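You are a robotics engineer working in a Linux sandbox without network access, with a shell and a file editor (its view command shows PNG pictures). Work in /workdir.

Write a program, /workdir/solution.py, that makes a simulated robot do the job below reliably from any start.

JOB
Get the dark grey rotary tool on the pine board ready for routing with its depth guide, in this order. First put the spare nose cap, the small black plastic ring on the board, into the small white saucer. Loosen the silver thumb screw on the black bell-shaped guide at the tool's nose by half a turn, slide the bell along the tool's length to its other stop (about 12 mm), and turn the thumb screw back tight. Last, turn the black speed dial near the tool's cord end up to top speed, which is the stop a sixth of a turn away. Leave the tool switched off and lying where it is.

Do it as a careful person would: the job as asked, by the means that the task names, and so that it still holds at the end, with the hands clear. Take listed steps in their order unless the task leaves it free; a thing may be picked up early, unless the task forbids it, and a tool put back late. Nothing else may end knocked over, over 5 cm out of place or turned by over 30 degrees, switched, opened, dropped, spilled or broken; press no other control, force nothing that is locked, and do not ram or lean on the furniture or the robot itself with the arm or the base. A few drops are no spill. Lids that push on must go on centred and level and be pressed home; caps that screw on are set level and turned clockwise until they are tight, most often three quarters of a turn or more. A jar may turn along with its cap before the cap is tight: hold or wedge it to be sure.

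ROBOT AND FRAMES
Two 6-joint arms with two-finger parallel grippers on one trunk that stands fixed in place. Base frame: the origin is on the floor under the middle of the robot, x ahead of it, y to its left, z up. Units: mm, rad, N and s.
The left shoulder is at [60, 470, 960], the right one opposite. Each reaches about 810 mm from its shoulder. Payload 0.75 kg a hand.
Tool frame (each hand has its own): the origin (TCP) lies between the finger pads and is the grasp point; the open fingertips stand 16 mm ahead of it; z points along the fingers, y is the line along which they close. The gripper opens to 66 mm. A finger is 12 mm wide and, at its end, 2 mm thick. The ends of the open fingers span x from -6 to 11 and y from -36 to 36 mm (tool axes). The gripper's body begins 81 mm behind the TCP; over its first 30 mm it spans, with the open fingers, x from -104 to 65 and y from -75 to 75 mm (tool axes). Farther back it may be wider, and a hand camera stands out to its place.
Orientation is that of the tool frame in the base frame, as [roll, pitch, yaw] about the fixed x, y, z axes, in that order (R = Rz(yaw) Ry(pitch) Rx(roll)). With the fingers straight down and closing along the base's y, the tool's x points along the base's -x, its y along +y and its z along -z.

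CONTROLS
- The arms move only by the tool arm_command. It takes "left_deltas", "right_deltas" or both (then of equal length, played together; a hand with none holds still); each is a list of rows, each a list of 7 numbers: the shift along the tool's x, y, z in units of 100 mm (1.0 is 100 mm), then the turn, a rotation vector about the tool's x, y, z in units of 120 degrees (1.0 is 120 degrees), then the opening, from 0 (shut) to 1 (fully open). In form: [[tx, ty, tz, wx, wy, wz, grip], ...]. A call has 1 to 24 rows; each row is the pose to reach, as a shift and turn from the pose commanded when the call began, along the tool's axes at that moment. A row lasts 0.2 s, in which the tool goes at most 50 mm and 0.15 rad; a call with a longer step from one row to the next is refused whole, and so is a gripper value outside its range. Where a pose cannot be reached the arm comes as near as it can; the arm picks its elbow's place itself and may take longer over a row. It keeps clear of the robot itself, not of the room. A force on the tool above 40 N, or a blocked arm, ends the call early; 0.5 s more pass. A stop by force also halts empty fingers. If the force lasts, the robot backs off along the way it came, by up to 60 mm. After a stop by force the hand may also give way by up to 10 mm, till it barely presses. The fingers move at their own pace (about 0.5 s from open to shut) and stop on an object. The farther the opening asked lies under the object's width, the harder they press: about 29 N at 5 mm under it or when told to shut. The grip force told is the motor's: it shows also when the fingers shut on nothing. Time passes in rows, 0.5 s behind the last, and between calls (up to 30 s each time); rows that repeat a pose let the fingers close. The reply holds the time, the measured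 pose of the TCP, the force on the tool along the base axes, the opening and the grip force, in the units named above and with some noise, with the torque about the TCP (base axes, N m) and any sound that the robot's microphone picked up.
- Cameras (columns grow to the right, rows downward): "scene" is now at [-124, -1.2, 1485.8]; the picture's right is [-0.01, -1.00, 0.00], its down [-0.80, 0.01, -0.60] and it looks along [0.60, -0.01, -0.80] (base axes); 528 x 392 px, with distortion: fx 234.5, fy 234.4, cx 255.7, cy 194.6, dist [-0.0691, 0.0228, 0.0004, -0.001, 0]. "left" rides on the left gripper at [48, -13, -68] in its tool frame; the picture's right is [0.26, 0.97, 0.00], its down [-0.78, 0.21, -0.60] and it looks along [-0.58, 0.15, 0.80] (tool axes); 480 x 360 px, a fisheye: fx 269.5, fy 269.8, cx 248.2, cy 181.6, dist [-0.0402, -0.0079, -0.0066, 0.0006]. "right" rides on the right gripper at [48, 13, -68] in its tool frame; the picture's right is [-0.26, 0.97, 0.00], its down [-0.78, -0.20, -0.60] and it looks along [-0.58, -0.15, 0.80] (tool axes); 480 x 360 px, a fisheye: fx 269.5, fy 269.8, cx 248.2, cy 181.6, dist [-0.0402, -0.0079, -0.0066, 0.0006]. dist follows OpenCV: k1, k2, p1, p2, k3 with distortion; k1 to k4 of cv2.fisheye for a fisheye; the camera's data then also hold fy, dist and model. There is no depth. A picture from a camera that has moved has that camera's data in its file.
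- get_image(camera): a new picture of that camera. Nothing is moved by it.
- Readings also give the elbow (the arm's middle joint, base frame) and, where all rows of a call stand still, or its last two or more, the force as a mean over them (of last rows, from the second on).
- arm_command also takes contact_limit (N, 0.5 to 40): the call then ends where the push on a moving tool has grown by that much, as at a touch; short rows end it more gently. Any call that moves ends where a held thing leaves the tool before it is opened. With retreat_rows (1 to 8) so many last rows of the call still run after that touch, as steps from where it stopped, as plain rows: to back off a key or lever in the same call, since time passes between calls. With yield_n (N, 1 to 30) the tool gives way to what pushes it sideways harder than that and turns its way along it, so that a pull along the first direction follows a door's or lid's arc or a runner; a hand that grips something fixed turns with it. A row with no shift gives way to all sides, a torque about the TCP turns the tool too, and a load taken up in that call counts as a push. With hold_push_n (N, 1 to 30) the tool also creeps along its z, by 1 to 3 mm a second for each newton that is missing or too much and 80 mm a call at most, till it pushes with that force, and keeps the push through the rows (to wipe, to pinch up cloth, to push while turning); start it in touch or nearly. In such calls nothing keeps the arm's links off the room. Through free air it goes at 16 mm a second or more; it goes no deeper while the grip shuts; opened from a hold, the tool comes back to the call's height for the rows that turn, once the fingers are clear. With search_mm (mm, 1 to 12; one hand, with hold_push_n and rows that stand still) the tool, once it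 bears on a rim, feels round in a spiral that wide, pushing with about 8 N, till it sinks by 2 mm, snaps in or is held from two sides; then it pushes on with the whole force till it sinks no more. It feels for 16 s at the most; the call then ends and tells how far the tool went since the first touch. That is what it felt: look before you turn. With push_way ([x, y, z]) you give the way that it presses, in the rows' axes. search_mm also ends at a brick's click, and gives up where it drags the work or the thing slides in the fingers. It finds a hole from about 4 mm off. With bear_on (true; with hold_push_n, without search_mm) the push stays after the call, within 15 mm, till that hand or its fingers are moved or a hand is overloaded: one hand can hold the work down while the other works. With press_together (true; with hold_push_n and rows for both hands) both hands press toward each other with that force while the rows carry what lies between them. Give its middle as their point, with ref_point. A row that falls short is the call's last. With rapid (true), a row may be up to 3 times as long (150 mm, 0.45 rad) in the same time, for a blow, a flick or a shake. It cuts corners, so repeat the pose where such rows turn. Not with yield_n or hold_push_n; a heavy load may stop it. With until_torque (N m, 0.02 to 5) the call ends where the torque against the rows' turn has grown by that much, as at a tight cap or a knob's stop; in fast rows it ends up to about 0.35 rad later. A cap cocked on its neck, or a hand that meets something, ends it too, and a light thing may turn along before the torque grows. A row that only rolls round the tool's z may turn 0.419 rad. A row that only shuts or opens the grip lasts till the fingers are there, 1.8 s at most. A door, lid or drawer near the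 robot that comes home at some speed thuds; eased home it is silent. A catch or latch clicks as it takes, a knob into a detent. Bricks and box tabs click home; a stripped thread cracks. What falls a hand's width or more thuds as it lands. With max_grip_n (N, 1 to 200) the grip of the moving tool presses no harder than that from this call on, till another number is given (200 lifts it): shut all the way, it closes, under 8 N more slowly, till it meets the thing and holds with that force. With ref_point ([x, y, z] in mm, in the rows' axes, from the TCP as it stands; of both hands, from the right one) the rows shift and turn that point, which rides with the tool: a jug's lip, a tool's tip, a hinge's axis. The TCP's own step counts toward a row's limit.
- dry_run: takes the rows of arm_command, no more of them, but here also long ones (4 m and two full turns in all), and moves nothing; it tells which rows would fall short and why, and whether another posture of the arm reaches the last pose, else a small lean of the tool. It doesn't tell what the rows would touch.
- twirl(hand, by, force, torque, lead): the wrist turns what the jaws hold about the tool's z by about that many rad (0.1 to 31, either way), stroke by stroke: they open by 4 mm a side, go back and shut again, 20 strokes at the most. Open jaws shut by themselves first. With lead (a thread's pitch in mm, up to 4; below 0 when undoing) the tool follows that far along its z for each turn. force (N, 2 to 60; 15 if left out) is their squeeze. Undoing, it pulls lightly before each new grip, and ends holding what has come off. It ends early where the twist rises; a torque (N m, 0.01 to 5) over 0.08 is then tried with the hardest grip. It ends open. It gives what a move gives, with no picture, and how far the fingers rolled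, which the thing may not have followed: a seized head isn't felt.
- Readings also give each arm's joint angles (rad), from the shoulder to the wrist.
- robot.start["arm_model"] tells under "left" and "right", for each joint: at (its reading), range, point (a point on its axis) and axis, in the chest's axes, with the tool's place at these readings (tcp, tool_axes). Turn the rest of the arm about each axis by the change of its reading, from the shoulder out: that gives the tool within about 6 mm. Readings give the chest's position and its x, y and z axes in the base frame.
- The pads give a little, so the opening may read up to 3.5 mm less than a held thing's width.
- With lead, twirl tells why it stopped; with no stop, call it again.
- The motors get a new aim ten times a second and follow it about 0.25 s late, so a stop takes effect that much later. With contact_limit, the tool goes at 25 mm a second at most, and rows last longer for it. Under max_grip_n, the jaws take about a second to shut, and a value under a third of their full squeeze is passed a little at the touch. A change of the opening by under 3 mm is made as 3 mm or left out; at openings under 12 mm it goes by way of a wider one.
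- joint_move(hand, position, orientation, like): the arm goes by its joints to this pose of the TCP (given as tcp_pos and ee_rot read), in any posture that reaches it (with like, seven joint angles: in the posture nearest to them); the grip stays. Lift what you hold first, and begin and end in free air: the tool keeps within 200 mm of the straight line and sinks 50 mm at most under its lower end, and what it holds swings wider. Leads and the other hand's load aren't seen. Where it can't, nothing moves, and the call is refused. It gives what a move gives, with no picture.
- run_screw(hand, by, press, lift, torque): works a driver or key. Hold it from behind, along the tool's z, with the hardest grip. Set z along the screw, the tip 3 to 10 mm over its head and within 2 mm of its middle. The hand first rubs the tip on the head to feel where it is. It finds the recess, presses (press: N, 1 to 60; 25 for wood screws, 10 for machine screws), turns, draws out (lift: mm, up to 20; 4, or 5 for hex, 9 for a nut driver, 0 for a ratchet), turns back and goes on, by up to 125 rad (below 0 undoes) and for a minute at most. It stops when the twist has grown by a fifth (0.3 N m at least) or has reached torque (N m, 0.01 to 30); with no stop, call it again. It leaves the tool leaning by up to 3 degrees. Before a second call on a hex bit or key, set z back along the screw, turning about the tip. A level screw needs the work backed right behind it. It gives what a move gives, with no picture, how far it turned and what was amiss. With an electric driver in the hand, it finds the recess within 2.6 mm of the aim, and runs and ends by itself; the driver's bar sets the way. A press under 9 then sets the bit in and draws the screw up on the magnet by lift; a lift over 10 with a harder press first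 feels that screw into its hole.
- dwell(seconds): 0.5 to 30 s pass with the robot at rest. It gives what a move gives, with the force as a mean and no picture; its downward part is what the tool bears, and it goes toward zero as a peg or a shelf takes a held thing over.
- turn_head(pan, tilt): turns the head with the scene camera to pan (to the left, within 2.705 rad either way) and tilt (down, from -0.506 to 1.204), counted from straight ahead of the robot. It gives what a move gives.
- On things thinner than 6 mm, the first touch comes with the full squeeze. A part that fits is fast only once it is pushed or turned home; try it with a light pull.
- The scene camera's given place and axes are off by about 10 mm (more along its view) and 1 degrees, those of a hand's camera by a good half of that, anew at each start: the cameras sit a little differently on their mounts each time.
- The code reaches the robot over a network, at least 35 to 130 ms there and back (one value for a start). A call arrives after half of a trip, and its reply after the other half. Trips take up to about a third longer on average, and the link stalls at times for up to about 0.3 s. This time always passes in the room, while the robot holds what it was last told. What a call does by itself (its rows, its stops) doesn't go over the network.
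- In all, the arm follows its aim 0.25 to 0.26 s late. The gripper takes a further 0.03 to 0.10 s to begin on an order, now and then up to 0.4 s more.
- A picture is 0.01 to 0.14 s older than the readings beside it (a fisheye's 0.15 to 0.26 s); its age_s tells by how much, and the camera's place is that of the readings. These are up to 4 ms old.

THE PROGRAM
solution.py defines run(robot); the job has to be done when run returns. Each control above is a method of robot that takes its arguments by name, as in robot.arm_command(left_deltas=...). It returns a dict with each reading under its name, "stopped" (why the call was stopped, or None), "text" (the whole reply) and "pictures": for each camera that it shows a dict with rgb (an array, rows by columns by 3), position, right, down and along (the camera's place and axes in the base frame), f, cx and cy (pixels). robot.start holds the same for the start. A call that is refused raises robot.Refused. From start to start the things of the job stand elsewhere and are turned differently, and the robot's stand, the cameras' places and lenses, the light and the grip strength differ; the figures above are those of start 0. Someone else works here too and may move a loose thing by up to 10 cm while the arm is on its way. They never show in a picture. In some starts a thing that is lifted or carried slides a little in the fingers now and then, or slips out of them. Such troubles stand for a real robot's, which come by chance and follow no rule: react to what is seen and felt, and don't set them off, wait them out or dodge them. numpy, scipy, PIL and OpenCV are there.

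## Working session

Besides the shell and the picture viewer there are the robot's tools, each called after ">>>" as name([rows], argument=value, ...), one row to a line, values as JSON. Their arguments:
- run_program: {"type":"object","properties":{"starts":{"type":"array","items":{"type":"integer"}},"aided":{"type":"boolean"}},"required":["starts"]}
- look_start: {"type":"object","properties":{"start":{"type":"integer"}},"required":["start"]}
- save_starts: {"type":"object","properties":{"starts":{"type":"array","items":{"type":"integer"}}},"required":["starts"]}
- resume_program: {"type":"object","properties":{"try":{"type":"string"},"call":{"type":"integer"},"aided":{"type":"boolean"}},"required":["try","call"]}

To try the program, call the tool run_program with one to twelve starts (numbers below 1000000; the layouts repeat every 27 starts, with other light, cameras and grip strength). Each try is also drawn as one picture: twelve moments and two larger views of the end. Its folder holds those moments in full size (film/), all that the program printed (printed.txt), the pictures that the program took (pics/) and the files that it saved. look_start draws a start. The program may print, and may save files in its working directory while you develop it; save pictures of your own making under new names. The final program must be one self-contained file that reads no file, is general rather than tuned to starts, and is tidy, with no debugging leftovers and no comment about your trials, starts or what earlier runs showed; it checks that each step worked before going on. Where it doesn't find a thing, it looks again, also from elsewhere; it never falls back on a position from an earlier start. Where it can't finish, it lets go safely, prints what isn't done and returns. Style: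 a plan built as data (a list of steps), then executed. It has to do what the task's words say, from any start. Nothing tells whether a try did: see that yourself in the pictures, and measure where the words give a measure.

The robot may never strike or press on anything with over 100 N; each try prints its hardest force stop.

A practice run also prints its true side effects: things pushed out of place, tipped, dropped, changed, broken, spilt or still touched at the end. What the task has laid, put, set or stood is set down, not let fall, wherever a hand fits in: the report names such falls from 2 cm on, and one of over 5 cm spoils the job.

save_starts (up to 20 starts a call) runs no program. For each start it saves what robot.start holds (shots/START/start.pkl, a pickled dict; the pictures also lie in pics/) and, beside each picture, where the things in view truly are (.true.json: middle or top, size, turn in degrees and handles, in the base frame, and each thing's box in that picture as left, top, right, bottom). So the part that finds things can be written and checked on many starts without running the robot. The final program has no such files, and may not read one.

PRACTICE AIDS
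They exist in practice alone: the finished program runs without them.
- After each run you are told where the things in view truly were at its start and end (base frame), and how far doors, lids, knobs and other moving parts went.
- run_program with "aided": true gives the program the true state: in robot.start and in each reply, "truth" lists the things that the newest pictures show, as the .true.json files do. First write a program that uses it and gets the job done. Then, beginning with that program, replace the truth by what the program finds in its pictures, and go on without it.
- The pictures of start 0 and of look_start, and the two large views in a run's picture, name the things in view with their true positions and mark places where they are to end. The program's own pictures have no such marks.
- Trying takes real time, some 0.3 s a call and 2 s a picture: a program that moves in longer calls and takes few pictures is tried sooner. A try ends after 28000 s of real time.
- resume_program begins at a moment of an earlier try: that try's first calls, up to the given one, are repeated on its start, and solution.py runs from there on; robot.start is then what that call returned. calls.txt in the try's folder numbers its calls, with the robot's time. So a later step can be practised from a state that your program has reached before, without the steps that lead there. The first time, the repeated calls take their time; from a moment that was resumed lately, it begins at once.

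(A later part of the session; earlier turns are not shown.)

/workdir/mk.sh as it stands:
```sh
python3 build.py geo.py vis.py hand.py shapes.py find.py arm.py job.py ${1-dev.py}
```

```bash
cd /workdir; cat geo.py vis.py hand.py
```

```text
from collections import Counter, namedtuple
from contextlib import suppress

import cv2
import numpy as np
from scipy.optimize import brentq
from scipy.spatial.transform import Rotation

UP = np.array([0.0, 0.0, 1.0])


def unit(v):
    v = np.asarray(v, float)
    return v / (np.linalg.norm(v, axis=-1, keepdims=True) + 1e-12)


def turn(vector):
    """Rotation matrix of a rotation vector."""
    return cv2.Rodrigues(np.asarray(vector, float))[0]


def turn_vector(matrix):
    return Rotation.from_matrix(matrix).as_rotvec()


def frame(axes=np.eye(3), origin=(0, 0, 0)):
    """A 4 x 4 pose."""
    pose = np.eye(4)
    pose[:3, :3], pose[:3, 3] = axes, origin
    return pose


def invert(pose):
    return frame(pose[:3, :3].T, -pose[:3, :3].T @ pose[:3, 3])


def carry(pose, points):
    """Points given in a pose's frame, in the frame that the pose is given in."""
    return np.asarray(points, float) @ pose[:3, :3].T + pose[:3, 3]


def nudge(x):
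    """The pose of a shift x[:3] and a turn x[3:6]."""
    return frame(turn(x[3:6]), x[:3])


def wrap(angle):
    return (angle + np.pi) % (2 * np.pi) - np.pi


def compass(vector):
    return np.arctan2(vector[1], vector[0])


def heading(angle):
    return np.stack([np.cos(angle), np.sin(angle), 0 * angle], -1)


def compass_rose(count):
    return heading(np.arange(count) * 2 * np.pi / count)


def grid(*axes):
    return np.stack(np.meshgrid(*axes, indexing="ij"), -1).reshape(-1, len(axes))
from geo import *


class Picture:
    """A camera picture with its lens model and the camera's pose as it is read."""

    def __init__(self, data):
        self.rgb = np.asarray(data["rgb"], np.float32)
        self.focal = np.array([data["f"], data["fy"]])
        self.centre = np.array([data["cx"], data["cy"]])
        self.dist = np.asarray(data["dist"], float)
        self.fisheye = data["model"] == "fisheye"
        axes = Rotation.from_matrix(np.c_[data["right"], data["down"], data["along"]])
        self.pose = frame(axes.as_matrix(), data["position"])
        self.size = np.array(self.rgb.shape[1::-1])
        self.hidden = np.zeros(self.rgb.shape[:2], np.uint8)
        smooth = cv2.GaussianBlur(self.rgb, (0, 0), 0.7)
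        self.red, self.blue, self.grey = smooth[..., 0].copy(), smooth[..., 2].copy(), smooth.mean(2)
        self.warmth = (smooth[..., 0] - smooth[..., 2]) / (self.grey + 20)

    def project(self, points):
        """Pixels of points given in the camera's frame."""
        xy, depth, k = points[..., :2], points[..., 2:], self.dist
        if self.fisheye:
            radius = np.linalg.norm(xy, axis=-1, keepdims=True) + 1e-9
            angle = np.minimum(np.arctan2(radius, depth), 1.35)
            flat = xy / radius * angle * np.polyval([k[3], k[2], k[1], k[0], 1], angle ** 2)
        else:
            flat = xy / np.maximum(depth, 1.0)
            r2 = np.minimum((flat ** 2).sum(-1, keepdims=True), 4.0)
            skew = np.array([k[3], k[2]])
            flat = flat * (np.polyval([k[4], k[1], k[0], 1], r2) + 2 * (flat @ skew)[..., None]) + r2 * skew
        return flat * self.focal + self.centre

    def pixels_of(self, points):
        """Pixels of points given in the base frame."""
        return self.project(carry(invert(self.pose), points))

    def shows(self, pixels, margin=4):
        inside = ((pixels > margin) & (pixels < self.size - 1 - margin)).all(-1)
        inside &= self.sample(self.hidden, pixels) == 0
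        if self.fisheye:
            inside &= np.linalg.norm(pixels - self.centre, axis=-1) < 262 - margin
        return inside

    @staticmethod
    def sample(image, pixels):
        rows = pixels.reshape(len(pixels), -1, 2).astype(np.float32)
        values = cv2.remap(image, rows, None, cv2.INTER_LINEAR, borderMode=cv2.BORDER_REPLICATE)
        return values.reshape(pixels.shape[:-1] + image.shape[2:])


DARK, WHITE, EITHER, ORANGE, STRIPE = range(5)


class Outline:
    """Points on a thing's edges: where they are, the edge's way, and what is inside it."""

    def __init__(self):
        self.parts = []

    def add(self, name, kind, points, ways, seen=True):
        count = len(points)
        self.parts.append((points, np.broadcast_to(ways, points.shape), np.full(count, kind),
                           np.full(count, name, object), np.broadcast_to(seen, count)))

    def line(self, name, kind, a, b, count, seen=True):
        a, b = np.array(a, float), np.array(b, float)
        self.add(name, kind, a + (b - a) * (np.arange(count)[:, None] + 0.5) / count, unit(b - a), seen)

    def circle(self, name, kind, centre, radius, count, seen=True):
        """A level circle, seen from above."""
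        out = compass_rose(count)
        self.add(name, kind, np.asarray(centre) + radius * out, np.cross(UP, out), seen)

    def close(self):
        self.points, self.ways, self.kinds, self.names, self.seen = map(np.concatenate, zip(*self.parts))
        return self

    def in_sight(self):
        return self.seen


def in_picture(picture, view, outline):
    """Pixels and outward normals of an outline; the inside lies left of the edge's way."""
    pixels = picture.project(carry(view, outline.points))
    way = unit(picture.project(carry(view, outline.points + 0.1 * outline.ways)) - pixels)
    return pixels, np.c_[-way[:, 1], way[:, 0]]


def edge_response(picture, spots, normals, kind):
    normal = normals[:, None]
    along = normal[..., ::-1] * [1, -1]

    def at(image, offset):
        return sum(picture.sample(image, spots + offset * normal + s * along) for s in (-1.2, 1.2)) / 2

    def step(image):
        return 4 * (at(image, 1.0) - at(image, -1.0)) / ((at(image, 3.0) + at(image, -3.0)) / 2 + 20)

    def cooling():
        return 4 * (at(picture.warmth, -1.5) - at(picture.warmth, 1.5))

    if kind == DARK:
        return step(picture.red)
    if kind == WHITE:
        return np.maximum(-step(picture.blue), -cooling())
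    if kind == EITHER:
        return np.maximum(abs(step(picture.red)), abs(step(picture.blue)))
    if kind == ORANGE:
        return cooling()
    return 2 * (2 * at(picture.warmth, 0) - at(picture.warmth, -4) - at(picture.warmth, 4))


def edge_strength(picture, spots, normals, kinds):
    """How well each spot (points x candidates x 2) looks like its kind of edge; about 1 is clear."""
    strength = np.zeros(spots.shape[:2])
    for kind in set(kinds):
        chosen = kinds == kind
        strength[chosen] = edge_response(picture, spots[chosen], normals[chosen], kind)
    return np.maximum(strength, 0)


def find_edges(picture, pixels, normals, kinds, reach):
    """Offset along each normal of the best edge near it, and that edge's strength."""
    offsets = np.arange(-1.5 * reach - 1, 1.5 * reach + 1.01, 0.5)
    strength = edge_strength(picture, pixels[:, None] + offsets[:, None] * normals[:, None], normals, kinds)
    before, here, after = strength[:, :-2], strength[:, 1:-1], strength[:, 2:]
    peaks = np.tanh(here) * (here >= before) * (here > after)
    best = (peaks * np.exp(-0.5 * (offsets[1:-1] / reach) ** 2)).argmax(1)
    rows = np.arange(len(best))
    a, b, c = before[rows, best], here[rows, best], after[rows, best]
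    fine = np.clip(0.25 * (a - c) / np.minimum(a - 2 * b + c, -1e-6), -0.25, 0.25)
    return offsets[best + 1] + fine, peaks[rows, best]


class Fit:
    """A model's parameters, moved till its outline lies on the edges of a picture.

    model(x) gives the thing's pose in the camera's frame and its outline.
    spread tells how far each parameter is expected to lie from its guess.
    """

    def __init__(self, picture, model, guess, spread):
        self.picture, self.model = picture, model
        self.guess, self.spread = np.array(guess, float), np.array(spread, float)
        self.x, self.score, self.met = self.guess.copy(), 0.0, None

    def look(self):
        view, self.outline = self.model(self.x)
        self.pixels, self.normals = in_picture(self.picture, view, self.outline)
        self.used = self.outline.in_sight() & self.picture.shows(self.pixels)
        return self.used.sum() >= 8

    def slopes(self, which=slice(None)):
        """Pixels of shift per spread of each parameter: points x 2 x parameters."""
        columns = []
        for step in np.diag(self.spread * 0.01)[which]:
            view, outline = self.model(self.x + step)
            columns.append((self.picture.project(carry(view, outline.points)) - self.pixels)[self.used] / 0.01)
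        return np.stack(columns, -1)

    def search(self, steps, which=(0, 1, 2)):
        """Tries steps of some parameters and takes the one that meets most edges."""
        if self.look():
            which = list(which)
            shifts = self.slopes(which) @ (steps / self.spread[which]).T
            spots = self.pixels[self.used][:, None] + shifts.transpose(0, 2, 1)
            strength = edge_strength(self.picture, spots, self.normals[self.used], self.outline.kinds[self.used])
            scores = np.tanh(strength).mean(0)
            self.x[which] += steps[scores.argmax()]
            self.score = scores.max()
        return self

    def refine(self, reaches=(6, 4, 3, 2, 2, 1.5)):
        self.met = None
        for reach in reaches:
            if not self.look():
                return self
            normals = self.normals[self.used]
            offsets, strength = find_edges(self.picture, self.pixels[self.used], normals,
                                           self.outline.kinds[self.used], reach)
            slopes = np.einsum("ni,nip->np", normals, self.slopes())
            prior = (self.guess - self.x) / self.spread
            step = np.zeros(len(prior))
            for _ in range(4):
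                miss = offsets - slopes @ step
                weight = 0.4 * strength ** 2 / (1 + (2.5 * miss / reach) ** 2) ** 2
                weighted = slopes.T * weight
                step = np.linalg.solve(weighted @ slopes + np.eye(len(prior)), weighted @ offsets + prior)
            self.x += step * self.spread
        self.names = self.outline.names[self.used]
        self.met = (abs(miss) < 1.3) & (strength > 0.2)
        return self

    def share(self, *names):
        """The share of the named edges' visible points that were met in the picture."""
        if self.met is None:
            return 0.0
        chosen = np.isin(self.names, names) if names else np.ones(len(self.met), bool)
        return self.met[chosen].sum() / max(chosen.sum(), 6)
from vis import *

FINGER_TIP = 15.7


def nominal_mount(side):
    """The hand camera's pose in the tool frame, as it is built."""
    s = 1 if side == "left" else -1
    axes = np.array([[0.2569 * s, 0.9664, 0], [-0.7757, 0.2061 * s, -0.5965], [-0.5764, 0.1533 * s, 0.8027]])
    return frame(Rotation.from_matrix(axes.T).as_matrix(), [48, -13 * s, -68])


def finger_corners(gap, s):
    """The outline of one finger as the hand camera sees it, round its end."""
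    return np.array([[19.2, 21.6, -34], [9, 1.25, FINGER_TIP], [9, -0.25, FINGER_TIP],
                     [-1, -0.25, FINGER_TIP], [-21.6, 5.15, -44]]) * [1, s, 1] + [0, s * gap / 2, 0]


def finger_outline(gap):
    outline = Outline()
    for s in (-1, 1):
        corners = finger_corners(gap, s)
        for name, first, count in (("side", 0, 25), ("tip", 2, 12), ("side", 3, 25)):
            a, b = corners[[first, first + 1]][::s]
            margin = 1.5 * unit(b - a)
            outline.line(name, DARK, a + margin, b - margin, count)
    return outline.close()


def fit_mount(picture, side, gap):
    outline = finger_outline(gap)
    fit = Fit(picture, lambda x: (invert(nominal_mount(side) @ nudge(x)), outline),
              np.zeros(6), [3.5, 3.5, 6, 0.007, 0.007, 0.007])
    across = np.arange(-12, 12.1, 1.0)
    fit.search(grid(across, across, np.arange(-18, 18.1, 2.0))).refine()
    return nominal_mount(side) @ nudge(fit.x), fit


def finger_mask(picture, mount, gap):
    """The part of a hand camera's picture that its own fingers cover."""
    mask = np.zeros(picture.grey.shape, np.uint8)
    for s in (-1, 1):
        c = finger_corners(gap, s)
        c[0], c[4] = c[1] + 1.45 * (c[0] - c[1]), c[3] + 1.6 * (c[4] - c[3])
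        edge = np.concatenate([np.linspace(a, b, 12) for a, b in zip(c, c[1:])])
        pixels = picture.project(carry(invert(mount), edge))
        border = [[pixels[-1, 0], 900], [2000 * s, 900], [2000 * s, pixels[0, 1]]]
        cv2.fillPoly(mask, [np.int32(np.r_[pixels, border])], 1)
    return cv2.dilate(mask, np.ones((9, 9), np.uint8))
```

```bash
cd /workdir; cat shapes.py find.py; cat last.sh; sh mk.sh; python3 -c "import solution"
```

```text
from hand import *

# The rotary tool's own frame: x along its axis toward the nose, z toward the side with the
# controls, the origin on the axis under the thumb screw while the bell is at its rear stop.
NOSE = np.array([1.0, 0.0, 0.0])
BELL_TRAVEL = 12.0
AXIS_HEIGHT, AXIS_SLOPE = 30.0, 0.03
# Profiles and lines round the axis: x, radius.
BODY = np.array([[-182, 10.0], [-178, 17.9], [-172, 22.2], [-162, 24.2], [-150, 24.9], [-135, 25.2], [-120, 25.4],
                 [-105, 25.1], [-90, 24.5], [-80, 24.4], [-70, 23.2], [-60, 19.8], [-50, 17.5], [-39, 16.4]])
NECK = np.array([[-37, 15.8], [-19, 15.4], [-18, 16.6], [-9.6, 16.8]])
BELL = np.array([[-9.1, 18.5], [8.1, 18.9], [29.9, 28.1], [30, 32.0], [34.1, 31.5]])
SEAMS = np.array([[-37.9, 16.2], [-18.5, 16.3], [-9.6, 15.6]])
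STRIPE_RING, BELL_MOUTH = np.array([-79.8, 24.5]), np.array([34.1, 21.8])
# Upright round controls: x, radius, foot, top.
SCREW = np.array([0, 7.3, 27.0, 32.7])
BUTTON = np.array([-29.5, 4.1, 15, 18.9])
DIAL = np.array([-146.0, 10.2, 23.6, 34.7])
# Level rectangles: front, back, half width, height. The switch is the one at "off".
SWITCH, BOSS = np.array([-103.7, -120.0, 6.8, 26.0]), np.array([13.3, -6.9, 5.7, 23.6])
DIAL_MARK = np.array([[-129.5, 0, 25.6], [-133.5, 0, 25.6]])


def inside_tool(points, slide):
    x, y, z = np.moveaxis(points, -1, 0)
    body = np.interp(x, *np.r_[[[-210, 4], [-183, 7]], BODY, NECK, [[-7, 14], [8, 14]]].T, left=0, right=0)
    inside = np.hypot(y, z) < np.maximum(body, np.interp(x - slide, *BELL.T, left=0, right=0))
    for centre, radius, _, top in (SCREW + [slide, 0, 0, 0], DIAL):
        inside |= (np.hypot(x - centre, y) < radius) & (z > 0) & (z < top)
    return inside


def add_contour(outline, name, eye, points, ways, outward):
    """Adds points of a dark thing's contour, with their ways turned so that the inside is opposite to outward."""
    flip = (np.cross(ways, eye - points) * outward).sum(1, keepdims=True) < 0
    outline.add(name, DARK, points, np.where(flip, -ways, ways))


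def add_flanks(outline, name, eye, profile, count):
    """The two sides, as seen from the eye, of a body turned about the x axis."""
    share = (np.arange(count)[:, None, None] + 0.5) / count
    run = np.diff(profile, axis=0)
    x, radius = (profile[:-1] + share * run).reshape(-1, 2).T
    slope = np.tile(run[:, 1] / run[:, 0], count)
    half = np.arccos(np.clip((radius - slope * (x - eye[0])) / np.hypot(*eye[1:]), -1, 1))
    for angle in np.arctan2(eye[2], eye[1]) + np.array([-half, half]):
        out = np.c_[0 * x, np.cos(angle), np.sin(angle)]
        add_contour(outline, name, eye, x[:, None] * NOSE + radius[:, None] * out,
                    unit(NOSE + slope[:, None] * out), out)


def add_rectangle(outline, name, kind, front, back, half, height):
    corners = [(front, half, height), (back, half, height), (back, -half, height), (front, -half, height)]
    for k in range(4):
        outline.line(name, kind, corners[k - 1], corners[k], 5)


def tool_outline(eye, slide):
    """The rotary tool's edges as seen from a point in its own frame, with the bell slid out by slide."""
    outline, bell = Outline(), BELL + [slide, 0]
    for profile, count in ((BODY, 3), (NECK[:2], 5), (NECK[2:], 2)):
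        add_flanks(outline, "body", eye, profile, count)
    add_flanks(outline, "bell", eye, bell[:3], 5)
    out = np.roll(compass_rose(40), 1, axis=1)
    ways, near = np.cross(NOSE, out), out @ unit(eye * [0, 1, 1]) > 0.55
    for x, radius in bell[3:]:
        add_contour(outline, "bell", eye, x * NOSE + radius * out, ways, out)
    contours = sum(len(part[0]) for part in outline.parts)
    rings = [("body", STRIPE, STRIPE_RING, near), *(("neck", EITHER, seam, near) for seam in SEAMS),
             ("bell", EITHER, bell[0], near), ("bell", EITHER, bell[-1], near),
             ("bell", EITHER, BELL_MOUTH + [slide, 0], eye[0] > BELL_MOUTH[0] + 25)]
    for name, kind, (x, radius), seen in rings:
        outline.add(name, kind, x * NOSE + radius * out, ways, seen)
    for name, (x, radius, foot, top) in (("screw", SCREW + [slide, 0, 0, 0]), ("dial", DIAL)):
        outline.circle(name, EITHER, [x, 0, top], radius, 32)
        outline.circle(name, EITHER, [x, 0, foot], radius, 24)
    outline.circle("neck", WHITE, [BUTTON[0], 0, BUTTON[3]], BUTTON[1], 12)
    outline.line("dial", STRIPE, *DIAL_MARK, 4)
    add_rectangle(outline, "switch", ORANGE, *SWITCH)
    add_rectangle(outline, "bell", EITHER, *BOSS + [slide, slide, 0, 0])
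    outline.close()

    def in_sight():
        sight = unit(eye - outline.points)
        spots = outline.points + 0.7 * unit(np.cross(outline.ways, sight))
        spots[contours:] = outline.points[contours:] + 0.3 * UP
        steps = np.r_[-np.arange(1, 60, 2.5), np.arange(2, 60, 2.5)]
        blocked = inside_tool(spots[:, None] + steps[:, None] * sight[:, None], slide)
        blocked[contours:, steps < 0] = False
        return outline.seen & ~blocked.any(1)

    outline.in_sight = in_sight
    return outline


def shifted_view(view, pivot, x):
    """A thing's pose in the camera's frame, turned by x[3:6] about a point of it and shifted by x[:3]."""
    return frame(origin=x[:3]) @ view @ frame(turn(x[3:6]), pivot) @ frame(origin=-pivot)


def fit_tool(picture, pose, slides, pivot, doubt, swings=(0,)):
    """Fits the rotary tool to a picture: the fit, the tool's pose and the bell's slide.

    The pose is guessed to within doubt (mm) at pivot; each of slides and swings is tried as a beginning.
    """
    view = invert(picture.pose) @ pose

    def model(x):
        moved = shifted_view(view, pivot, x)
        return moved, tool_outline(invert(moved)[:3, 3], x[6])

    across = np.linspace(-2 * doubt, 2 * doubt, int(3 * doubt) | 1)
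    steps = grid(across, across, [-doubt, 0, doubt])
    spread = [doubt] * 3 + [min(0.007 * doubt, 0.06)] * 3 + [2]
    fits = [Fit(picture, model, [0] * 5 + [swing, slide], spread).search(steps) for swing in swings for slide in slides]
    reaches = (12, 8, 6, 4) * (doubt > 4) + (5, 3, 2, 1.5)
    fit = max((fit.refine(reaches) for fit in sorted(fits, key=lambda fit: -fit.score)[:3]), key=Fit.share)
    return fit, picture.pose @ model(fit.x)[0], np.clip(fit.x[6], 0, BELL_TRAVEL)


def dial_face(picture, pose):
    """The pale figures on top of the speed dial, redrawn as seen from straight above."""
    steps = np.arange(-12, 12.1, 0.25)
    places = grid(steps, steps, [0]).reshape(len(steps), -1, 3)
    pixels = picture.pixels_of(carry(pose, places + [DIAL[0], 0, DIAL[3]]))
    face = np.log(picture.sample(picture.grey, pixels) + 10)
    figures = cv2.morphologyEx(face, cv2.MORPH_TOPHAT, np.ones((9, 9), np.uint8))
    figures = np.minimum(figures, np.percentile(figures, 95)) * (np.linalg.norm(places, axis=-1) < DIAL[1] - 0.7)
    return np.float32(figures - cv2.GaussianBlur(figures, (0, 0), 5))


def face_turn(before, after):
    """By how much a face has turned counter-clockwise, or None where the two do not match."""
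    middle, matches = (len(before) - 1) / 2, {}
    for degrees in range(-20, 100, 2):
        turned = cv2.warpAffine(before, cv2.getRotationMatrix2D((middle, middle), degrees, 1), before.shape)
        matches[degrees] = cv2.matchTemplate(after, turned[10:-10, 10:-10], cv2.TM_CCOEFF_NORMED).max()
    best = max(matches, key=matches.get)
    return np.radians(best) if matches[best] > 0.45 else None
from shapes import *


class Overhead:
    """A picture redrawn as the map of a level plane, reach mm round a centre."""

    def __init__(self, picture, centre, reach, cell):
        steps = np.arange(-reach, reach + 0.1, cell)
        self.cell, self.places = cell, centre + grid(steps, steps, [0]).reshape(len(steps), -1, 3)
        pixels = picture.pixels_of(self.places)
        blur = 0.4 * cell * picture.focal[0] / np.linalg.norm(centre - picture.pose[:3, 3])
        rgb = np.log(picture.sample(cv2.GaussianBlur(picture.rgb, (0, 0), blur), pixels) + 8)
        rgb[~picture.shows(pixels)] = np.nan
        red, _, blue = np.moveaxis(rgb, -1, 0)
        self.white, self.black, self.cold = 2 * blue - red, blue - 2 * red, blue - red

    def contrast(self, image, insides, outsides):
        """For each cell, how clearly (up to 1) the image is higher at the inside offsets than at the outside ones."""
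        offsets = np.round(np.stack([insides, outsides], 1)[..., :2] / self.cell).astype(int)
        pad, size = abs(offsets).max(), len(image)
        padded = np.pad(image, pad, constant_values=np.nan)
        total, seen = np.zeros((2, size, size), np.float32)
        for (i, j), (k, l) in offsets + pad:
            step = 2 * np.tanh(2.5 * np.maximum(padded[i:i + size, j:j + size] - padded[k:k + size, l:l + size], 0)) - 1
            total += np.nan_to_num(step)
            seen += np.isfinite(step)
        return total / np.maximum(seen, 0.6 * len(offsets))

    def peaks(self, scores, least, apart):
        """The cells of the best few separate scores."""
        scores, cells = scores.copy(), []
        while len(cells) < 4 and scores.max() > least:
            cells.append(np.unravel_index(scores.argmax(), scores.shape))
            scores[np.linalg.norm(self.places - self.places[cells[-1]], axis=-1) < apart] = 0
        return cells


def tool_candidates(picture, centre, reach):
    """Likely poses of the rotary tool, best first, with its axis in the level of centre."""
    plan, middle = Overhead(picture, centre, reach + 130, 4), -75 * NOSE
    x = np.array([-165, -140, -115, -90, -55, -42, -30, -15, 22, 30.0])
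    radius = np.interp(x, *np.r_[BODY, NECK, BELL].T)
    insides = np.r_[np.c_[x, 0.6 * radius], np.c_[x, -0.6 * radius], [[-170, 12], [-170, -12], [24, 15], [24, -15]]]
    outsides = np.r_[np.c_[x, 1.4 * radius + 7], np.c_[x, -1.4 * radius - 7], [[-200, 20], [-200, -20], [56, 15], [56, -15]]]
    insides, outsides = (np.c_[points, 0 * points[:, 0]] - middle for points in (insides, outsides))
    turns = [turn(angle * UP) for angle in np.arange(48) * np.pi / 24]
    scores = np.array([plan.contrast(plan.black, insides @ axes.T, outsides @ axes.T) for axes in turns])
    poses = []
    for cell in plan.peaks(scores.max(0), 0.4, 130):
        best = scores[(slice(None), *cell)].argmax()
        for axes in (turns[best], turns[best - 24]):
            axes = axes @ turn([0, -AXIS_SLOPE, 0])
            poses.append(frame(axes, plan.places[cell] - axes @ middle - AXIS_SLOPE * middle[0] * UP))
    return poses


class Round:
    """A round thing that stands on the board. Its place is the middle of its top.

    Its colour shows at the first of radii and not at the second. wall lists radii with their depths under the top.
    """

    def __init__(self, name, colour, height, radii, wall, bore=None):
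        self.name, self.colour, self.height, self.radii = name, colour, height, radii
        self.wall, self.bore = np.array(wall), bore

    def outline(self, eye):
        """The thing's edges as seen from a point, given from its place."""
        outline, out = Outline(), compass_rose(48)
        radius, below = self.wall.T
        bulge = (radius - (out @ eye)[:, None]) / (eye[2] + below)
        widest = bulge.argmax(1)[:, None]
        outline.add(self.name, DARK if self.colour == "black" else WHITE,
                    radius[widest] * out - below[widest] * UP, np.cross(UP, out))
        if self.bore:
            outline.circle(self.name, EITHER, np.zeros(3), self.bore, 48)
        return outline.close()

    def candidates(self, picture, centre, reach):
        """Likely places, best first, in the level of centre."""
        inner, outer = self.radii
        plan = Overhead(picture, centre, reach + outer, 2)
        scores = plan.contrast(getattr(plan, self.colour), inner * compass_rose(24), outer * compass_rose(24))
        scores[np.linalg.norm(plan.places - centre, axis=-1) > reach] = 0
        return [plan.places[cell] for cell in plan.peaks(scores, 0.3, 1.5 * outer)]

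    def measure(self, picture, place, doubt):
        """The thing's exact place near a guessed one whose height is known to within doubt; None if it isn't there."""
        view = invert(picture.pose) @ frame(origin=place)
        ray = unit(view[:3, 3])
        side = unit(np.cross([0, 1, 0], ray))
        shifts, outline = np.c_[side, np.cross(ray, side), ray], self.outline(picture.pose[:3, 3] - place)

        def model(x):
            return frame(origin=shifts @ x[:3]) @ view @ frame(turn([x[3], x[4], 0])), outline

        across = np.linspace(-0.3, 0.3, 25) * self.radii[1]
        steps = grid(across, across, np.linspace(-2 * doubt, 2 * doubt, 9))
        fit = Fit(picture, model, np.zeros(5), [8, 8, doubt, 0.04, 0.04]).search(steps).search(steps / 3).refine()
        return (picture.pose @ model(fit.x)[0])[:3, 3] if fit.share() > 0.55 and fit.met.sum() > 14 else None

    def track(self, picture, place, doubt):
        """The thing's place near a known one, or that one where its colour shows but no clear edge; else None."""
        patches = self.candidates(picture, place, 25)[:1]
        for guess in (place, *patches):
            exact = self.measure(picture, guess, doubt)
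            if exact is not None:
                return exact
        return place if patches else None


CAP = Round("nose cap", "black", 13.5, (9, 21), [(11.3, 0), (13, 1.2), (13.65, 3)], bore=9.2)
SAUCER = Round("saucer", "white", 30.0, (33, 52), [(42.0, 0.5), (40.5, 7), (36, 15)])
# usage: last.sh [grep pattern]  - printed.txt of the newest run
d=$(ls -d runs/* | sort | tail -${2:-1})
for r in $d; do echo "== $r"; grep -v '^$' $r/printed.txt | grep -E "${1:-.}" | cut -c1-${3:-170}; done
```

>>> run_program(starts=[7,10,17,24], aided=true)

```text
start 7: the program ran to its end; ended at 383 s after 236 calls; force stops 0; side effects: none; picture: runs/022_start7/film.png
truly, at the start (base frame, mm): nose cap middle [565.0, -26.0, 786.0], turned 90.0 degrees; oil saucer middle [444.0, 16.0, 794.0], turned -2.0 degrees; depth guide bell middle [510.0, 61.0, 812.0], slid to -0.0 (shut 0.0, open 12.0); rotary tool speed dial middle [510.0, 223.0, 835.0], turned to 120.0 degrees (shut 0.0, open 180.0); rotary tool power switch middle [510.0, 189.0, 834.0], slid to 0.0 (shut 0.0, open 13.0); collet wrench middle [460.0, -37.0, 780.0], turned 99.0 degrees; rotary tool middle [510.0, 186.0, 805.0], turned -180.0 degrees; spiral cutting bit middle [509.0, -8.0, 780.0], turned 163.0 degrees; disc grinding stone middle [528.0, -34.0, 785.0], turned -74.0 degrees; pine board middle [487.0, 133.0, 769.0], turned 104.0 degrees; depth guide middle [510.0, 79.0, 808.0], turned -180.0 degrees; polishing compound block middle [740.0, 350.0, 771.0], turned 96.0 degrees
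truly, at the end (base frame, mm): nose cap middle [446.0, 10.0, 794.0], turned 99.0 degrees; oil saucer middle [437.0, 9.0, 794.0], turned -12.0 degrees; depth guide bell middle [508.0, 48.0, 812.0], slid to 12.0 (shut 0.0, open 12.0); rotary tool speed dial middle [503.0, 222.0, 836.0], turned to 180.0 degrees (shut 0.0, open 180.0); rotary tool middle [504.0, 185.0, 806.0], turned -178.0 degrees; shaft lock button middle [507.0, 106.0, 825.0], slid to -0.0 (shut 0.0, open 3.0); pine board middle [487.0, 133.0, 769.0], turned 104.0 degrees; depth guide middle [507.0, 79.0, 808.0], turned -178.0 degrees
truly, parts that move: depth guide bell slides from 0 (shut) to 12 (open) mm: -0 at the start, -0 to 12 on the way, 12 at the end; rotary tool speed dial turns from 0 (shut) to 180 (open) degrees: 120 at the start, 120 to 180 on the way, 180 at the end; rotary tool power switch slides from 0 (shut) to 13 (open) mm: 0 at the start, 0 to 0 on the way, -0 at the end; depth guide thumb screw turns from 0 (shut) to 180 (open) degrees: 0 at the start, 0 to 180 on the way, 0 at the end; shaft lock button slides from 0 (shut) to 3 (open) mm: -0 at the start, -0 to -0 on the way, -0 at the end; collet nut turns from 0 (shut) to 180 (open) degrees: 0 at the start, 0 to 0 on the way, 0 at the end; rotary tool spindle turns from 0 (shut) to 360 (open) degrees: 0 at the start, 0 to 0 on the way, -0 at the end
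................................................................................................................................................................................................................................................................................................................................................................................................................................................................................................................................................................................................................................................................................................................................................................................................................................................................................................................................................................................................................................................................................................................................................................................................................................................................................................................................................................................................................................................................................................................................................................................................................................................................................................................................................................................................................................................................................................................................................................................................................................................................................................................................................................................................................................................................................................................................................................................................................................................................................................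...................................................................................................

start 10: the program ran to its end; ended at 393 s after 263 calls; force stops 0; side effects: none; picture: runs/022_start10/film.png
truly, at the start (base frame, mm): nose cap middle [565.0, -26.0, 786.0], turned 90.0 degrees; oil saucer middle [424.0, 107.0, 794.0], turned 174.0 degrees; depth guide thumb screw middle [510.0, 77.0, 838.0], turned to 0.0 degrees (shut 0.0, open 180.0); depth guide bell middle [510.0, 60.0, 812.0], slid to -0.0 (shut 0.0, open 12.0); rotary tool speed dial middle [510.0, 223.0, 835.0], turned to 120.0 degrees (shut 0.0, open 180.0); rotary tool power switch middle [510.0, 189.0, 834.0], slid to 0.0 (shut 0.0, open 13.0); rotary tool middle [510.0, 186.0, 805.0], turned -180.0 degrees; collet wrench middle [460.0, -37.0, 780.0], turned 99.0 degrees; shaft lock button middle [510.0, 106.0, 825.0], slid to -0.0 (shut 0.0, open 3.0); spiral cutting bit middle [509.0, -8.0, 780.0], turned 163.0 degrees; disc grinding stone middle [528.0, -34.0, 785.0], turned -74.0 degrees; pine board middle [487.0, 133.0, 769.0], turned 104.0 degrees; depth guide middle [510.0, 79.0, 808.0], turned -180.0 degrees; polishing compound block middle [740.0, 350.0, 771.0], turned 96.0 degrees; sanding block middle [740.0, 490.0, 775.0], turned 170.0 degrees
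truly, at the end (base frame, mm): nose cap middle [427.0, 113.0, 794.0], turned 129.0 degrees; oil saucer middle [424.0, 107.0, 794.0], turned 173.0 degrees; depth guide bell middle [519.0, 47.0, 812.0], slid to 12.0 (shut 0.0, open 12.0); rotary tool speed dial middle [505.0, 220.0, 836.0], turned to 180.0 degrees (shut 0.0, open 180.0); rotary tool power switch middle [508.0, 187.0, 835.0], slid to -0.0 (shut 0.0, open 13.0); rotary tool middle [508.0, 184.0, 806.0], turned -175.0 degrees; shaft lock button middle [514.0, 105.0, 825.0], slid to -0.0 (shut 0.0, open 3.0); pine board middle [487.0, 132.0, 769.0], turned 104.0 degrees; depth guide middle [517.0, 78.0, 808.0], turned -175.0 degrees
truly, parts that move: depth guide thumb screw turns from 0 (shut) to 180 (open) degrees: 0 at the start, 0 to 180 on the way, 0 at the end; depth guide bell slides from 0 (shut) to 12 (open) mm: -0 at the start, -0 to 12 on the way, 12 at the end; rotary tool speed dial turns from 0 (shut) to 180 (open) degrees: 120 at the start, 120 to 180 on the way, 180 at the end; rotary tool power switch slides from 0 (shut) to 13 (open) mm: 0 at the start, 0 to 0 on the way, -0 at the end; shaft lock button slides from 0 (shut) to 3 (open) mm: -0 at the start, -0 to -0 on the way, -0 at the end; collet nut turns from 0 (shut) to 180 (open) degrees: 0 at the start, 0 to 0 on the way, 0 at the end; rotary tool spindle turns from 0 (shut) to 360 (open) degrees: 0 at the start, 0 to 0 on the way, -0 at the end
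................................................................................................................................................................................................................................................................................................................................................................................................................................................................................................................................................................................................................................................................................................................................................................................................................................................................................................................................................................................................................................................................................................................................................................................................................................................................................................................................................................................................................................................................................................................................................................................................................................................................................................................................................................................................................................................................................................................................................................................................................................................................................................................................................................................................................................................................................................................................................................................................................................................................................................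...................................................................................................

start 17: the program ran to its end; ended at 307 s after 195 calls; force stops 0; side effects: none; picture: runs/022_start17/film.png
truly, at the start (base frame, mm): nose cap middle [615.0, -76.0, 786.0], turned 90.0 degrees; oil saucer middle [457.0, 109.0, 794.0], turned 130.0 degrees; depth guide bell middle [560.0, 10.0, 812.0], slid to -0.0 (shut 0.0, open 12.0); rotary tool speed dial middle [560.0, 173.0, 835.0], turned to 120.0 degrees (shut 0.0, open 180.0); rotary tool power switch middle [560.0, 139.0, 834.0], slid to 0.0 (shut 0.0, open 13.0); rotary tool middle [560.0, 136.0, 805.0], turned -180.0 degrees; pine board middle [537.0, 83.0, 769.0], turned 104.0 degrees; depth guide middle [560.0, 29.0, 808.0], turned -180.0 degrees; router bit middle [560.0, 11.0, 809.0], turned -180.0 degrees; collet wrench middle [510.0, -87.0, 780.0], turned 99.0 degrees
truly, at the end (base frame, mm): nose cap middle [531.0, -103.0, 786.0], turned 60.0 degrees; oil saucer middle [457.0, 109.0, 794.0], turned 130.0 degrees; depth guide thumb screw middle [582.0, 61.0, 838.0], turned to 0.0 degrees (shut 0.0, open 180.0); depth guide bell middle [583.0, 44.0, 812.0], slid to -0.0 (shut 0.0, open 12.0); rotary tool speed dial middle [568.0, 206.0, 836.0], turned to 120.0 degrees (shut 0.0, open 180.0); rotary tool power switch middle [571.0, 172.0, 835.0], slid to 0.0 (shut 0.0, open 13.0); rotary tool middle [572.0, 169.0, 806.0], turned -175.0 degrees; collet wrench middle [510.0, -86.0, 780.0], turned 99.0 degrees
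truly, parts that move: depth guide bell slides from 0 (shut) to 12 (open) mm: -0 at the start, -0 to -0 on the way, -0 at the end; rotary tool speed dial turns from 0 (shut) to 180 (open) degrees: 120 at the start, 120 to 120 on the way, 120 at the end; rotary tool power switch slides from 0 (shut) to 13 (open) mm: 0 at the start, 0 to 0 on the way, 0 at the end; depth guide thumb screw turns from 0 (shut) to 180 (open) degrees: 0 at the start, 0 to 0 on the way, 0 at the end; shaft lock button slides from 0 (shut) to 3 (open) mm: -0 at the start, -0 to -0 on the way, -0 at the end; collet nut turns from 0 (shut) to 180 (open) degrees: 0 at the start, 0 to 0 on the way, 0 at the end; rotary tool spindle turns from 0 (shut) to 360 (open) degrees: 0 at the start, 0 to 0 on the way, -0 at the end
..........................................................................................................................................................................................................................................................................................................................................................................................................................................................................................................................................................................................................................................................................................................................................................................................................................................................................................................................................................................................................................................................................................................................................................................................................................................................................................................................................................................................................................................................................................................................................................................................................................................................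.........................................................................................................................................................................................................................................................................................................................................................................................................................................................................................................................................................................................................................................................................................................................................................................................................................................................................................................................................

start 24: the program ran to its end; ended at 405 s after 247 calls; force stops 0; side effects: none; picture: runs/022_start24/film.png
truly, at the start (base frame, mm): nose cap middle [515.0, -26.0, 786.0], turned 90.0 degrees; oil saucer middle [353.0, 198.0, 794.0], turned -163.0 degrees; depth guide thumb screw middle [460.0, 77.0, 838.0], turned to 0.0 degrees (shut 0.0, open 180.0); depth guide bell middle [460.0, 60.0, 812.0], slid to -0.0 (shut 0.0, open 12.0); rotary tool speed dial middle [460.0, 223.0, 835.0], turned to 120.0 degrees (shut 0.0, open 180.0); collet wrench middle [410.0, -37.0, 780.0], turned 99.0 degrees; spiral cutting bit middle [459.0, -8.0, 780.0], turned 163.0 degrees; disc grinding stone middle [478.0, -34.0, 785.0], turned -74.0 degrees; depth guide middle [460.0, 79.0, 808.0], turned -180.0 degrees; shaft lock button middle [460.0, 106.0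, 825.0], slid to -0.0 (shut 0.0, open 3.0); rotary tool power switch middle [460.0, 189.0, 834.0], slid to 0.0 (shut 0.0, open 13.0); rotary tool middle [460.0, 186.0, 805.0], turned -180.0 degrees; pine board middle [437.0, 133.0, 769.0], turned 104.0 degrees
truly, at the end (base frame, mm): nose cap middle [349.0, 191.0, 794.0], turned 129.0 degrees; oil saucer middle [350.0, 192.0, 794.0], turned -165.0 degrees; depth guide thumb screw middle [459.0, 64.0, 838.0], turned to 0.0 degrees (shut 0.0, open 180.0); depth guide bell middle [458.0, 47.0, 812.0], slid to 12.0 (shut 0.0, open 12.0); rotary tool speed dial middle [461.0, 222.0, 836.0], turned to 180.0 degrees (shut 0.0, open 180.0); rotary tool power switch middle [460.0, 188.0, 835.0], slid to -0.0 (shut 0.0, open 13.0); rotary tool middle [459.0, 185.0, 806.0], turned 180.0 degrees; shaft lock button middle [459.0, 105.0, 825.0], slid to -0.0 (shut 0.0, open 3.0); pine board middle [437.0, 132.0, 769.0], turned 104.0 degrees; depth guide middle [459.0, 78.0, 808.0], turned 180.0 degrees; rotary tool plug middle [685.0, -500.0, 808.0], turned 90.0 degrees; router bit middle [459.0, 60.0, 809.0], turned 180.0 degrees; sanding drum middle [700.0, -410.0, 786.0], turned 90.0 degrees; wire brush wheel middle [700.0, -378.0, 784.0], turned 90.0 degrees; felt polishing bob middle [700.0, -346.0, 785.0], turned 90.0 degrees
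truly, parts that move: depth guide thumb screw turns from 0 (shut) to 180 (open) degrees: 0 at the start, 0 to 180 on the way, 0 at the end; depth guide bell slides from 0 (shut) to 12 (open) mm: -0 at the start, -0 to 12 on the way, 12 at the end; rotary tool speed dial turns from 0 (shut) to 180 (open) degrees: 120 at the start, 120 to 180 on the way, 180 at the end; shaft lock button slides from 0 (shut) to 3 (open) mm: -0 at the start, -0 to -0 on the way, -0 at the end; rotary tool power switch slides from 0 (shut) to 13 (open) mm: 0 at the start, 0 to 0 on the way, -0 at the end; collet nut turns from 0 (shut) to 180 (open) degrees: 0 at the start, 0 to 0 on the way, 0 at the end; rotary tool spindle turns from 0 (shut) to 360 (open) degrees: 0 at the start, 0 to 0 on the way, 0 at the end
........................................................................................................................................................................................................................................................................................................................................................................................................................................................................................................................................................................................................................................................................................................................................................................................................................................................................................................................................................................................................................................................................................................................................................................................................................................................................................................................................................................................................................................................................................................................................................................................................................................................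...........................................................................................................................................................................................................................................................................................................................................................................................................................................................................................................................................................................................................................................................................................................................................................................................................................................................................................................................................
```

```bash
cd /workdir; grep -v '^$' runs/022_start17/printed.txt | cut -c1-170 | head -150
```

```text
== take the hands clear
> end t 9.0 | screw None None bell -0.0 dial 120.0 yaw -180.0
== find the rotary tool
  peaks 0 ['0.95', '0.46', '0.44'] max 0.95
  mount right [ 1.3  6.7 -5.3] 0.98
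  peaks 4 ['0.95', '0.61', '0.52', '0.47'] max 0.95
  see 4r sh 0.82/0.82/0.43/0.25 sl 0.5 d 26.0 4.1 
> end t 20.2 | screw 0.0 560 27 838 bell -0.0 dial 120.0 yaw -180.0
== put the nose cap into the saucer
  peaks 4 ['0.84', '0.38'] max 0.84
  peaks 5 ['0.94'] max 0.94
  meas saucer 5 [463.3 100.2 801.5] -> [460.  105.6 805. ] 0.88
  peaks 5 [] max 0.00
  peaks 5 ['0.90', '0.82', '0.82', '0.75'] max 0.90
  peaks 6 ['0.98', '0.77', '0.50', '0.47'] max 0.98
  meas nose cap 6 [617.3 -75.8 785. ] -> [616.3 -78.5 789.5] 0.79
  twist -0.18
  peaks 7 ['1.00'] max 1.00
  meas nose cap 7 [616.3 -78.5 789.5] -> [610.6 -73.5 794.6] 0.81
  peaks 8 ['0.98'] max 0.98
  meas nose cap 8 [610.6 -73.5 794.6] -> [609.4 -72.1 793.7] 0.78
  peaks 9 ['0.96'] max 0.96
  meas nose cap 9 [609.4 -72.1 793.7] -> [609.1 -70.9 792.9] 0.78
  trim True 2 elbow 0.98 lean 36 z [-3.8 -2.1 -0.8] [ 0.2  0.4 -0.8]
  cap gap 27.6 foot [609.1 -70.9 779.4] true [616.0, -78.0, 786.0]
   STOPPED arm_command stopped in row 6 (right hand): the held thing left the tool; the commanded pose is now the measured one
  cap gap 0.8 foot [492.4 -77.1 820.6] true [536.0, -42.0, 786.0]
Could not put the nose cap into the saucer: the nose cap is not between the fingers.
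== take the hands clear
> end t 62.8 | screw 0.0 560 27 838 bell -0.0 dial 120.0 yaw -180.0
== find the rotary tool
  peaks 10 ['0.93', '0.45', '0.43'] max 0.93
  peaks 11 ['0.91', '0.60', '0.49', '0.48'] max 0.91
  see 11r sh 0.82/0.82/0.42/0.54 sl 0.5 d 26.1 3.8 
> end t 69.2 | screw 0.0 560 27 838 bell -0.0 dial 120.0 yaw -180.0
== put the nose cap into the saucer
  peaks 11 ['0.84', '0.39'] max 0.84
  peaks 12 ['0.93'] max 0.93
  meas saucer 12 [457.7 113.8 801.9] -> [460.5 106.8 803.8] 0.98
  peaks 12 [] max 0.00
  peaks 12 ['0.97', '0.80', '0.77', '0.75'] max 0.97
  peaks 13 ['1.00', '0.74', '0.71', '0.65'] max 1.00
  meas nose cap 13 [535.7 -48.2 785.4] -> [536.6 -48.3 790.2] 0.70
  twist -0.00
  peaks 14 ['1.00'] max 1.00
  meas nose cap 14 [536.6 -48.3 790.2] -> [538.3 -40.8 784.2] 0.60
  peaks 15 ['1.00'] max 1.00
  meas nose cap 15 [538.3 -40.8 784.2] -> [541.4 -34.4 781. ] 0.72
  peaks 16 ['0.99'] max 0.99
  meas nose cap 16 [541.4 -34.4 781. ] -> [542.3 -32.7 780.5] 0.77
  trim False 14 elbow 1.04 lean 30 z [-7.7 -7.9 -7.8 -7.7 -7.6 -7.6 -8.1 -8.  -8.  -7.9 -8.  -8.  -8.  -7.9 -7.8] [-0.3  3.1 -7.8]
   STOPPED arm_command stopped in row 1 (right hand): the held thing left the tool; the commanded pose is now the measured one
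  cap gap 0.0 foot [542.3 -32.7 767. ] true [538.0, -62.0, 786.0]
Could not put the nose cap into the saucer: the nose cap is not between the fingers.
== take the hands clear
> end t 114.0 | screw 0.0 560 27 838 bell 0.0 dial 120.0 yaw -180.0
== find the rotary tool
  peaks 17 ['0.94', '0.45', '0.43'] max 0.94
  peaks 18 ['0.92', '0.66', '0.53', '0.48'] max 0.92
  see 18r sh 0.83/0.83/0.48/0.47 sl 0.3 d 26.1 4.1 
> end t 120.4 | screw 0.0 560 27 838 bell 0.0 dial 120.0 yaw -180.0
== put the nose cap into the saucer
  peaks 18 ['0.85', '0.39'] max 0.85
  peaks 19 ['0.94', '0.36'] max 0.94
  meas saucer 19 [457.7 113.9 801.8] -> [460.4 107.  804.2] 0.90
  peaks 19 [] max 0.00
  peaks 19 ['0.97', '0.87', '0.82', '0.73'] max 0.97
  peaks 20 ['0.99', '0.75', '0.65', '0.62'] max 0.99
  meas nose cap 20 [539.7 -68.1 785.3] -> [539.4 -68.7 787.5] 0.66
  twist -0.18
  peaks 21 ['0.99'] max 0.99
  meas nose cap 21 [539.4 -68.7 787.5] -> [541.4 -61.6 785.9] 0.66
  peaks 22 ['0.99'] max 0.99
  meas nose cap 22 [541.4 -61.6 785.9] -> [544.  -57.2 781.4] 0.60
  peaks 23 ['0.99'] max 0.99
  meas nose cap 23 [544.  -57.2 781.4] -> [544.5 -55.5 781.2] 0.69
  trim False 14 elbow 1.05 lean 27 z [-8.2 -8.3 -8.2 -8.2 -8.  -8.1 -8.1 -8.1 -8.1 -8.1 -8.2 -8.2 -8.1 -8.3 -8.3] [-0.6  2.7 -8.3]
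  cap gap 0.0 foot [544.5 -55.5 767.7] true [536.0, -84.0, 786.0]
Could not put the nose cap into the saucer: the nose cap is not between the fingers.
== take the hands clear
> end t 164.7 | screw 0.0 560 27 838 bell 0.0 dial 120.0 yaw -180.0
== find the rotary tool
  peaks 24 ['0.93', '0.47', '0.43'] max 0.93
  peaks 25 ['0.89', '0.61', '0.48', '0.47'] max 0.89
  see 25r sh 0.82/0.83/0.42/0.43 sl 0.3 d 26.1 3.9 
> end t 171.1 | screw 0.0 560 27 838 bell 0.0 dial 120.0 yaw -180.0
== put the nose cap into the saucer
  peaks 25 ['0.83', '0.41'] max 0.83
  peaks 26 ['0.94', '0.37'] max 0.94
  meas saucer 26 [459.4 113.9 801.8] -> [460.4 107.  804. ] 1.00
  peaks 26 [] max 0.00
  peaks 26 ['0.98', '0.81', '0.74', '0.71'] max 0.98
  peaks 27 ['1.00', '0.83', '0.75', '0.59'] max 1.00
  meas nose cap 27 [537.4 -90.1 785.3] -> [538.4 -90.9 790.1] 0.71
  twist -0.45
  peaks 28 ['0.99'] max 0.99
  meas nose cap 28 [538.4 -90.9 790.1] -> [541.8 -84.6 787.9] 0.68
  peaks 29 ['0.99'] max 0.99
  meas nose cap 29 [541.8 -84.6 787.9] -> [545.  -80.9 782.1] 0.71
  peaks 30 ['0.98'] max 0.98
  meas nose cap 30 [545.  -80.9 782.1] -> [544.8 -80.2 782.2] 0.77
  trim False 14 elbow 1.05 lean 24 z [-7.9 -8.4 -8.4 -8.5 -8.9 -9.1 -9.  -8.9 -8.9 -9.  -8.9 -8.9 -8.9 -8.6 -8.6] [-2.6  3.1 -8.6]
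  cap gap 0.0 foot [544.8 -80.2 768.7] true [531.0, -103.0, 786.0]
Could not put the nose cap into the saucer: the nose cap is not between the fingers.
== take the hands clear
> end t 218.2 | screw 0.0 560 27 838 bell 0.0 dial 120.0 yaw -180.0
== find the rotary tool
  peaks 31 ['0.92', '0.47', '0.42'] max 0.92
  peaks 32 ['0.96', '0.59', '0.52', '0.49'] max 0.96
  see 32r sh 0.81/0.82/0.46/0.33 sl 0.3 d 25.8 3.9 
> end t 224.6 | screw 0.0 560 27 838 bell 0.0 dial 120.0 yaw -180.0
== put the nose cap into the saucer
  peaks 32 ['0.84', '0.41'] max 0.84
  peaks 33 ['0.94', '0.45', '0.38'] max 0.94
  meas saucer 33 [457.9 114.  801.5] -> [460.7 107.4 804. ] 0.98
  peaks 33 [] max 0.00
  peaks 33 ['0.96', '0.83', '0.82', '0.74'] max 0.96
  peaks 34 ['0.97', '0.96', '0.78', '0.59'] max 0.97
  meas nose cap 34 [563.9 -14.  785. ] -> [566.3  -9.6 789.9] 0.65
  twist -0.00
  peaks 35 ['0.58'] max 0.58
  meas nose cap 35 [566.3  -9.6 789.9] -> None 0.41
  meas nose cap 35 [564.3  -3.6 789.9] -> None 0.44
  peaks 36 ['0.77'] max 0.77
  meas nose cap 36 [566.3  -9.6 789.9] -> None 0.26
  meas nose cap 36 [566.3   4.4 789.9] -> None 0.41
  peaks 37 ['0.93'] max 0.93
  meas nose cap 37 [566.3  -9.6 789.9] -> None 0.17
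  meas nose cap 37 [566.3   8.4 789.9] -> None 0.49
  trim True 5 elbow 0.94 lean 36 z [-5.1 -2.8 -0.7 -0.4 -0.2  0.1] [1.5 0.1 0.1]
  cap gap 0.4 foot [566.3  -9.6 776.4] true [531.0, -103.0, 786.0]
Could not put the nose cap into the saucer: the nose cap is not between the fingers.
== take the hands clear
> end t 262.9 | screw 0.0 560 27 838 bell -0.0 dial 120.0 yaw -177.0
== find the rotary tool
  peaks 38 ['0.95', '0.47', '0.42'] max 0.95
  peaks 39 ['0.87', '0.78', '0.62', '0.48'] max 0.87
  see 39r sh 0.83/0.83/0.43/0.33 sl 0.5 d 25.9 5.6 
> end t 269.5 | screw 0.0 571 44 838 bell -0.0 dial 120.0 yaw -177.0
== put the nose cap into the saucer
  peaks 39 ['0.80', '0.39'] max 0.80
  peaks 40 ['0.93', '0.36'] max 0.93
  meas saucer 40 [457.9 112.6 800.9] -> [459.6 105.8 801.5] 0.98
  peaks 40 [] max 0.00
  peaks 40 ['0.95', '0.75', '0.75', '0.66'] max 0.95
  peaks 41 ['0.97', '0.95', '0.73', '0.54'] max 0.97
  meas nose cap 41 [579.9   4.6 784.4] -> [580.9   9.  789. ] 0.59
  twist -0.00
  peaks 42 ['0.61'] max 0.61
  meas nose cap 42 [580.9   9.  789. ] -> None 0.27
```

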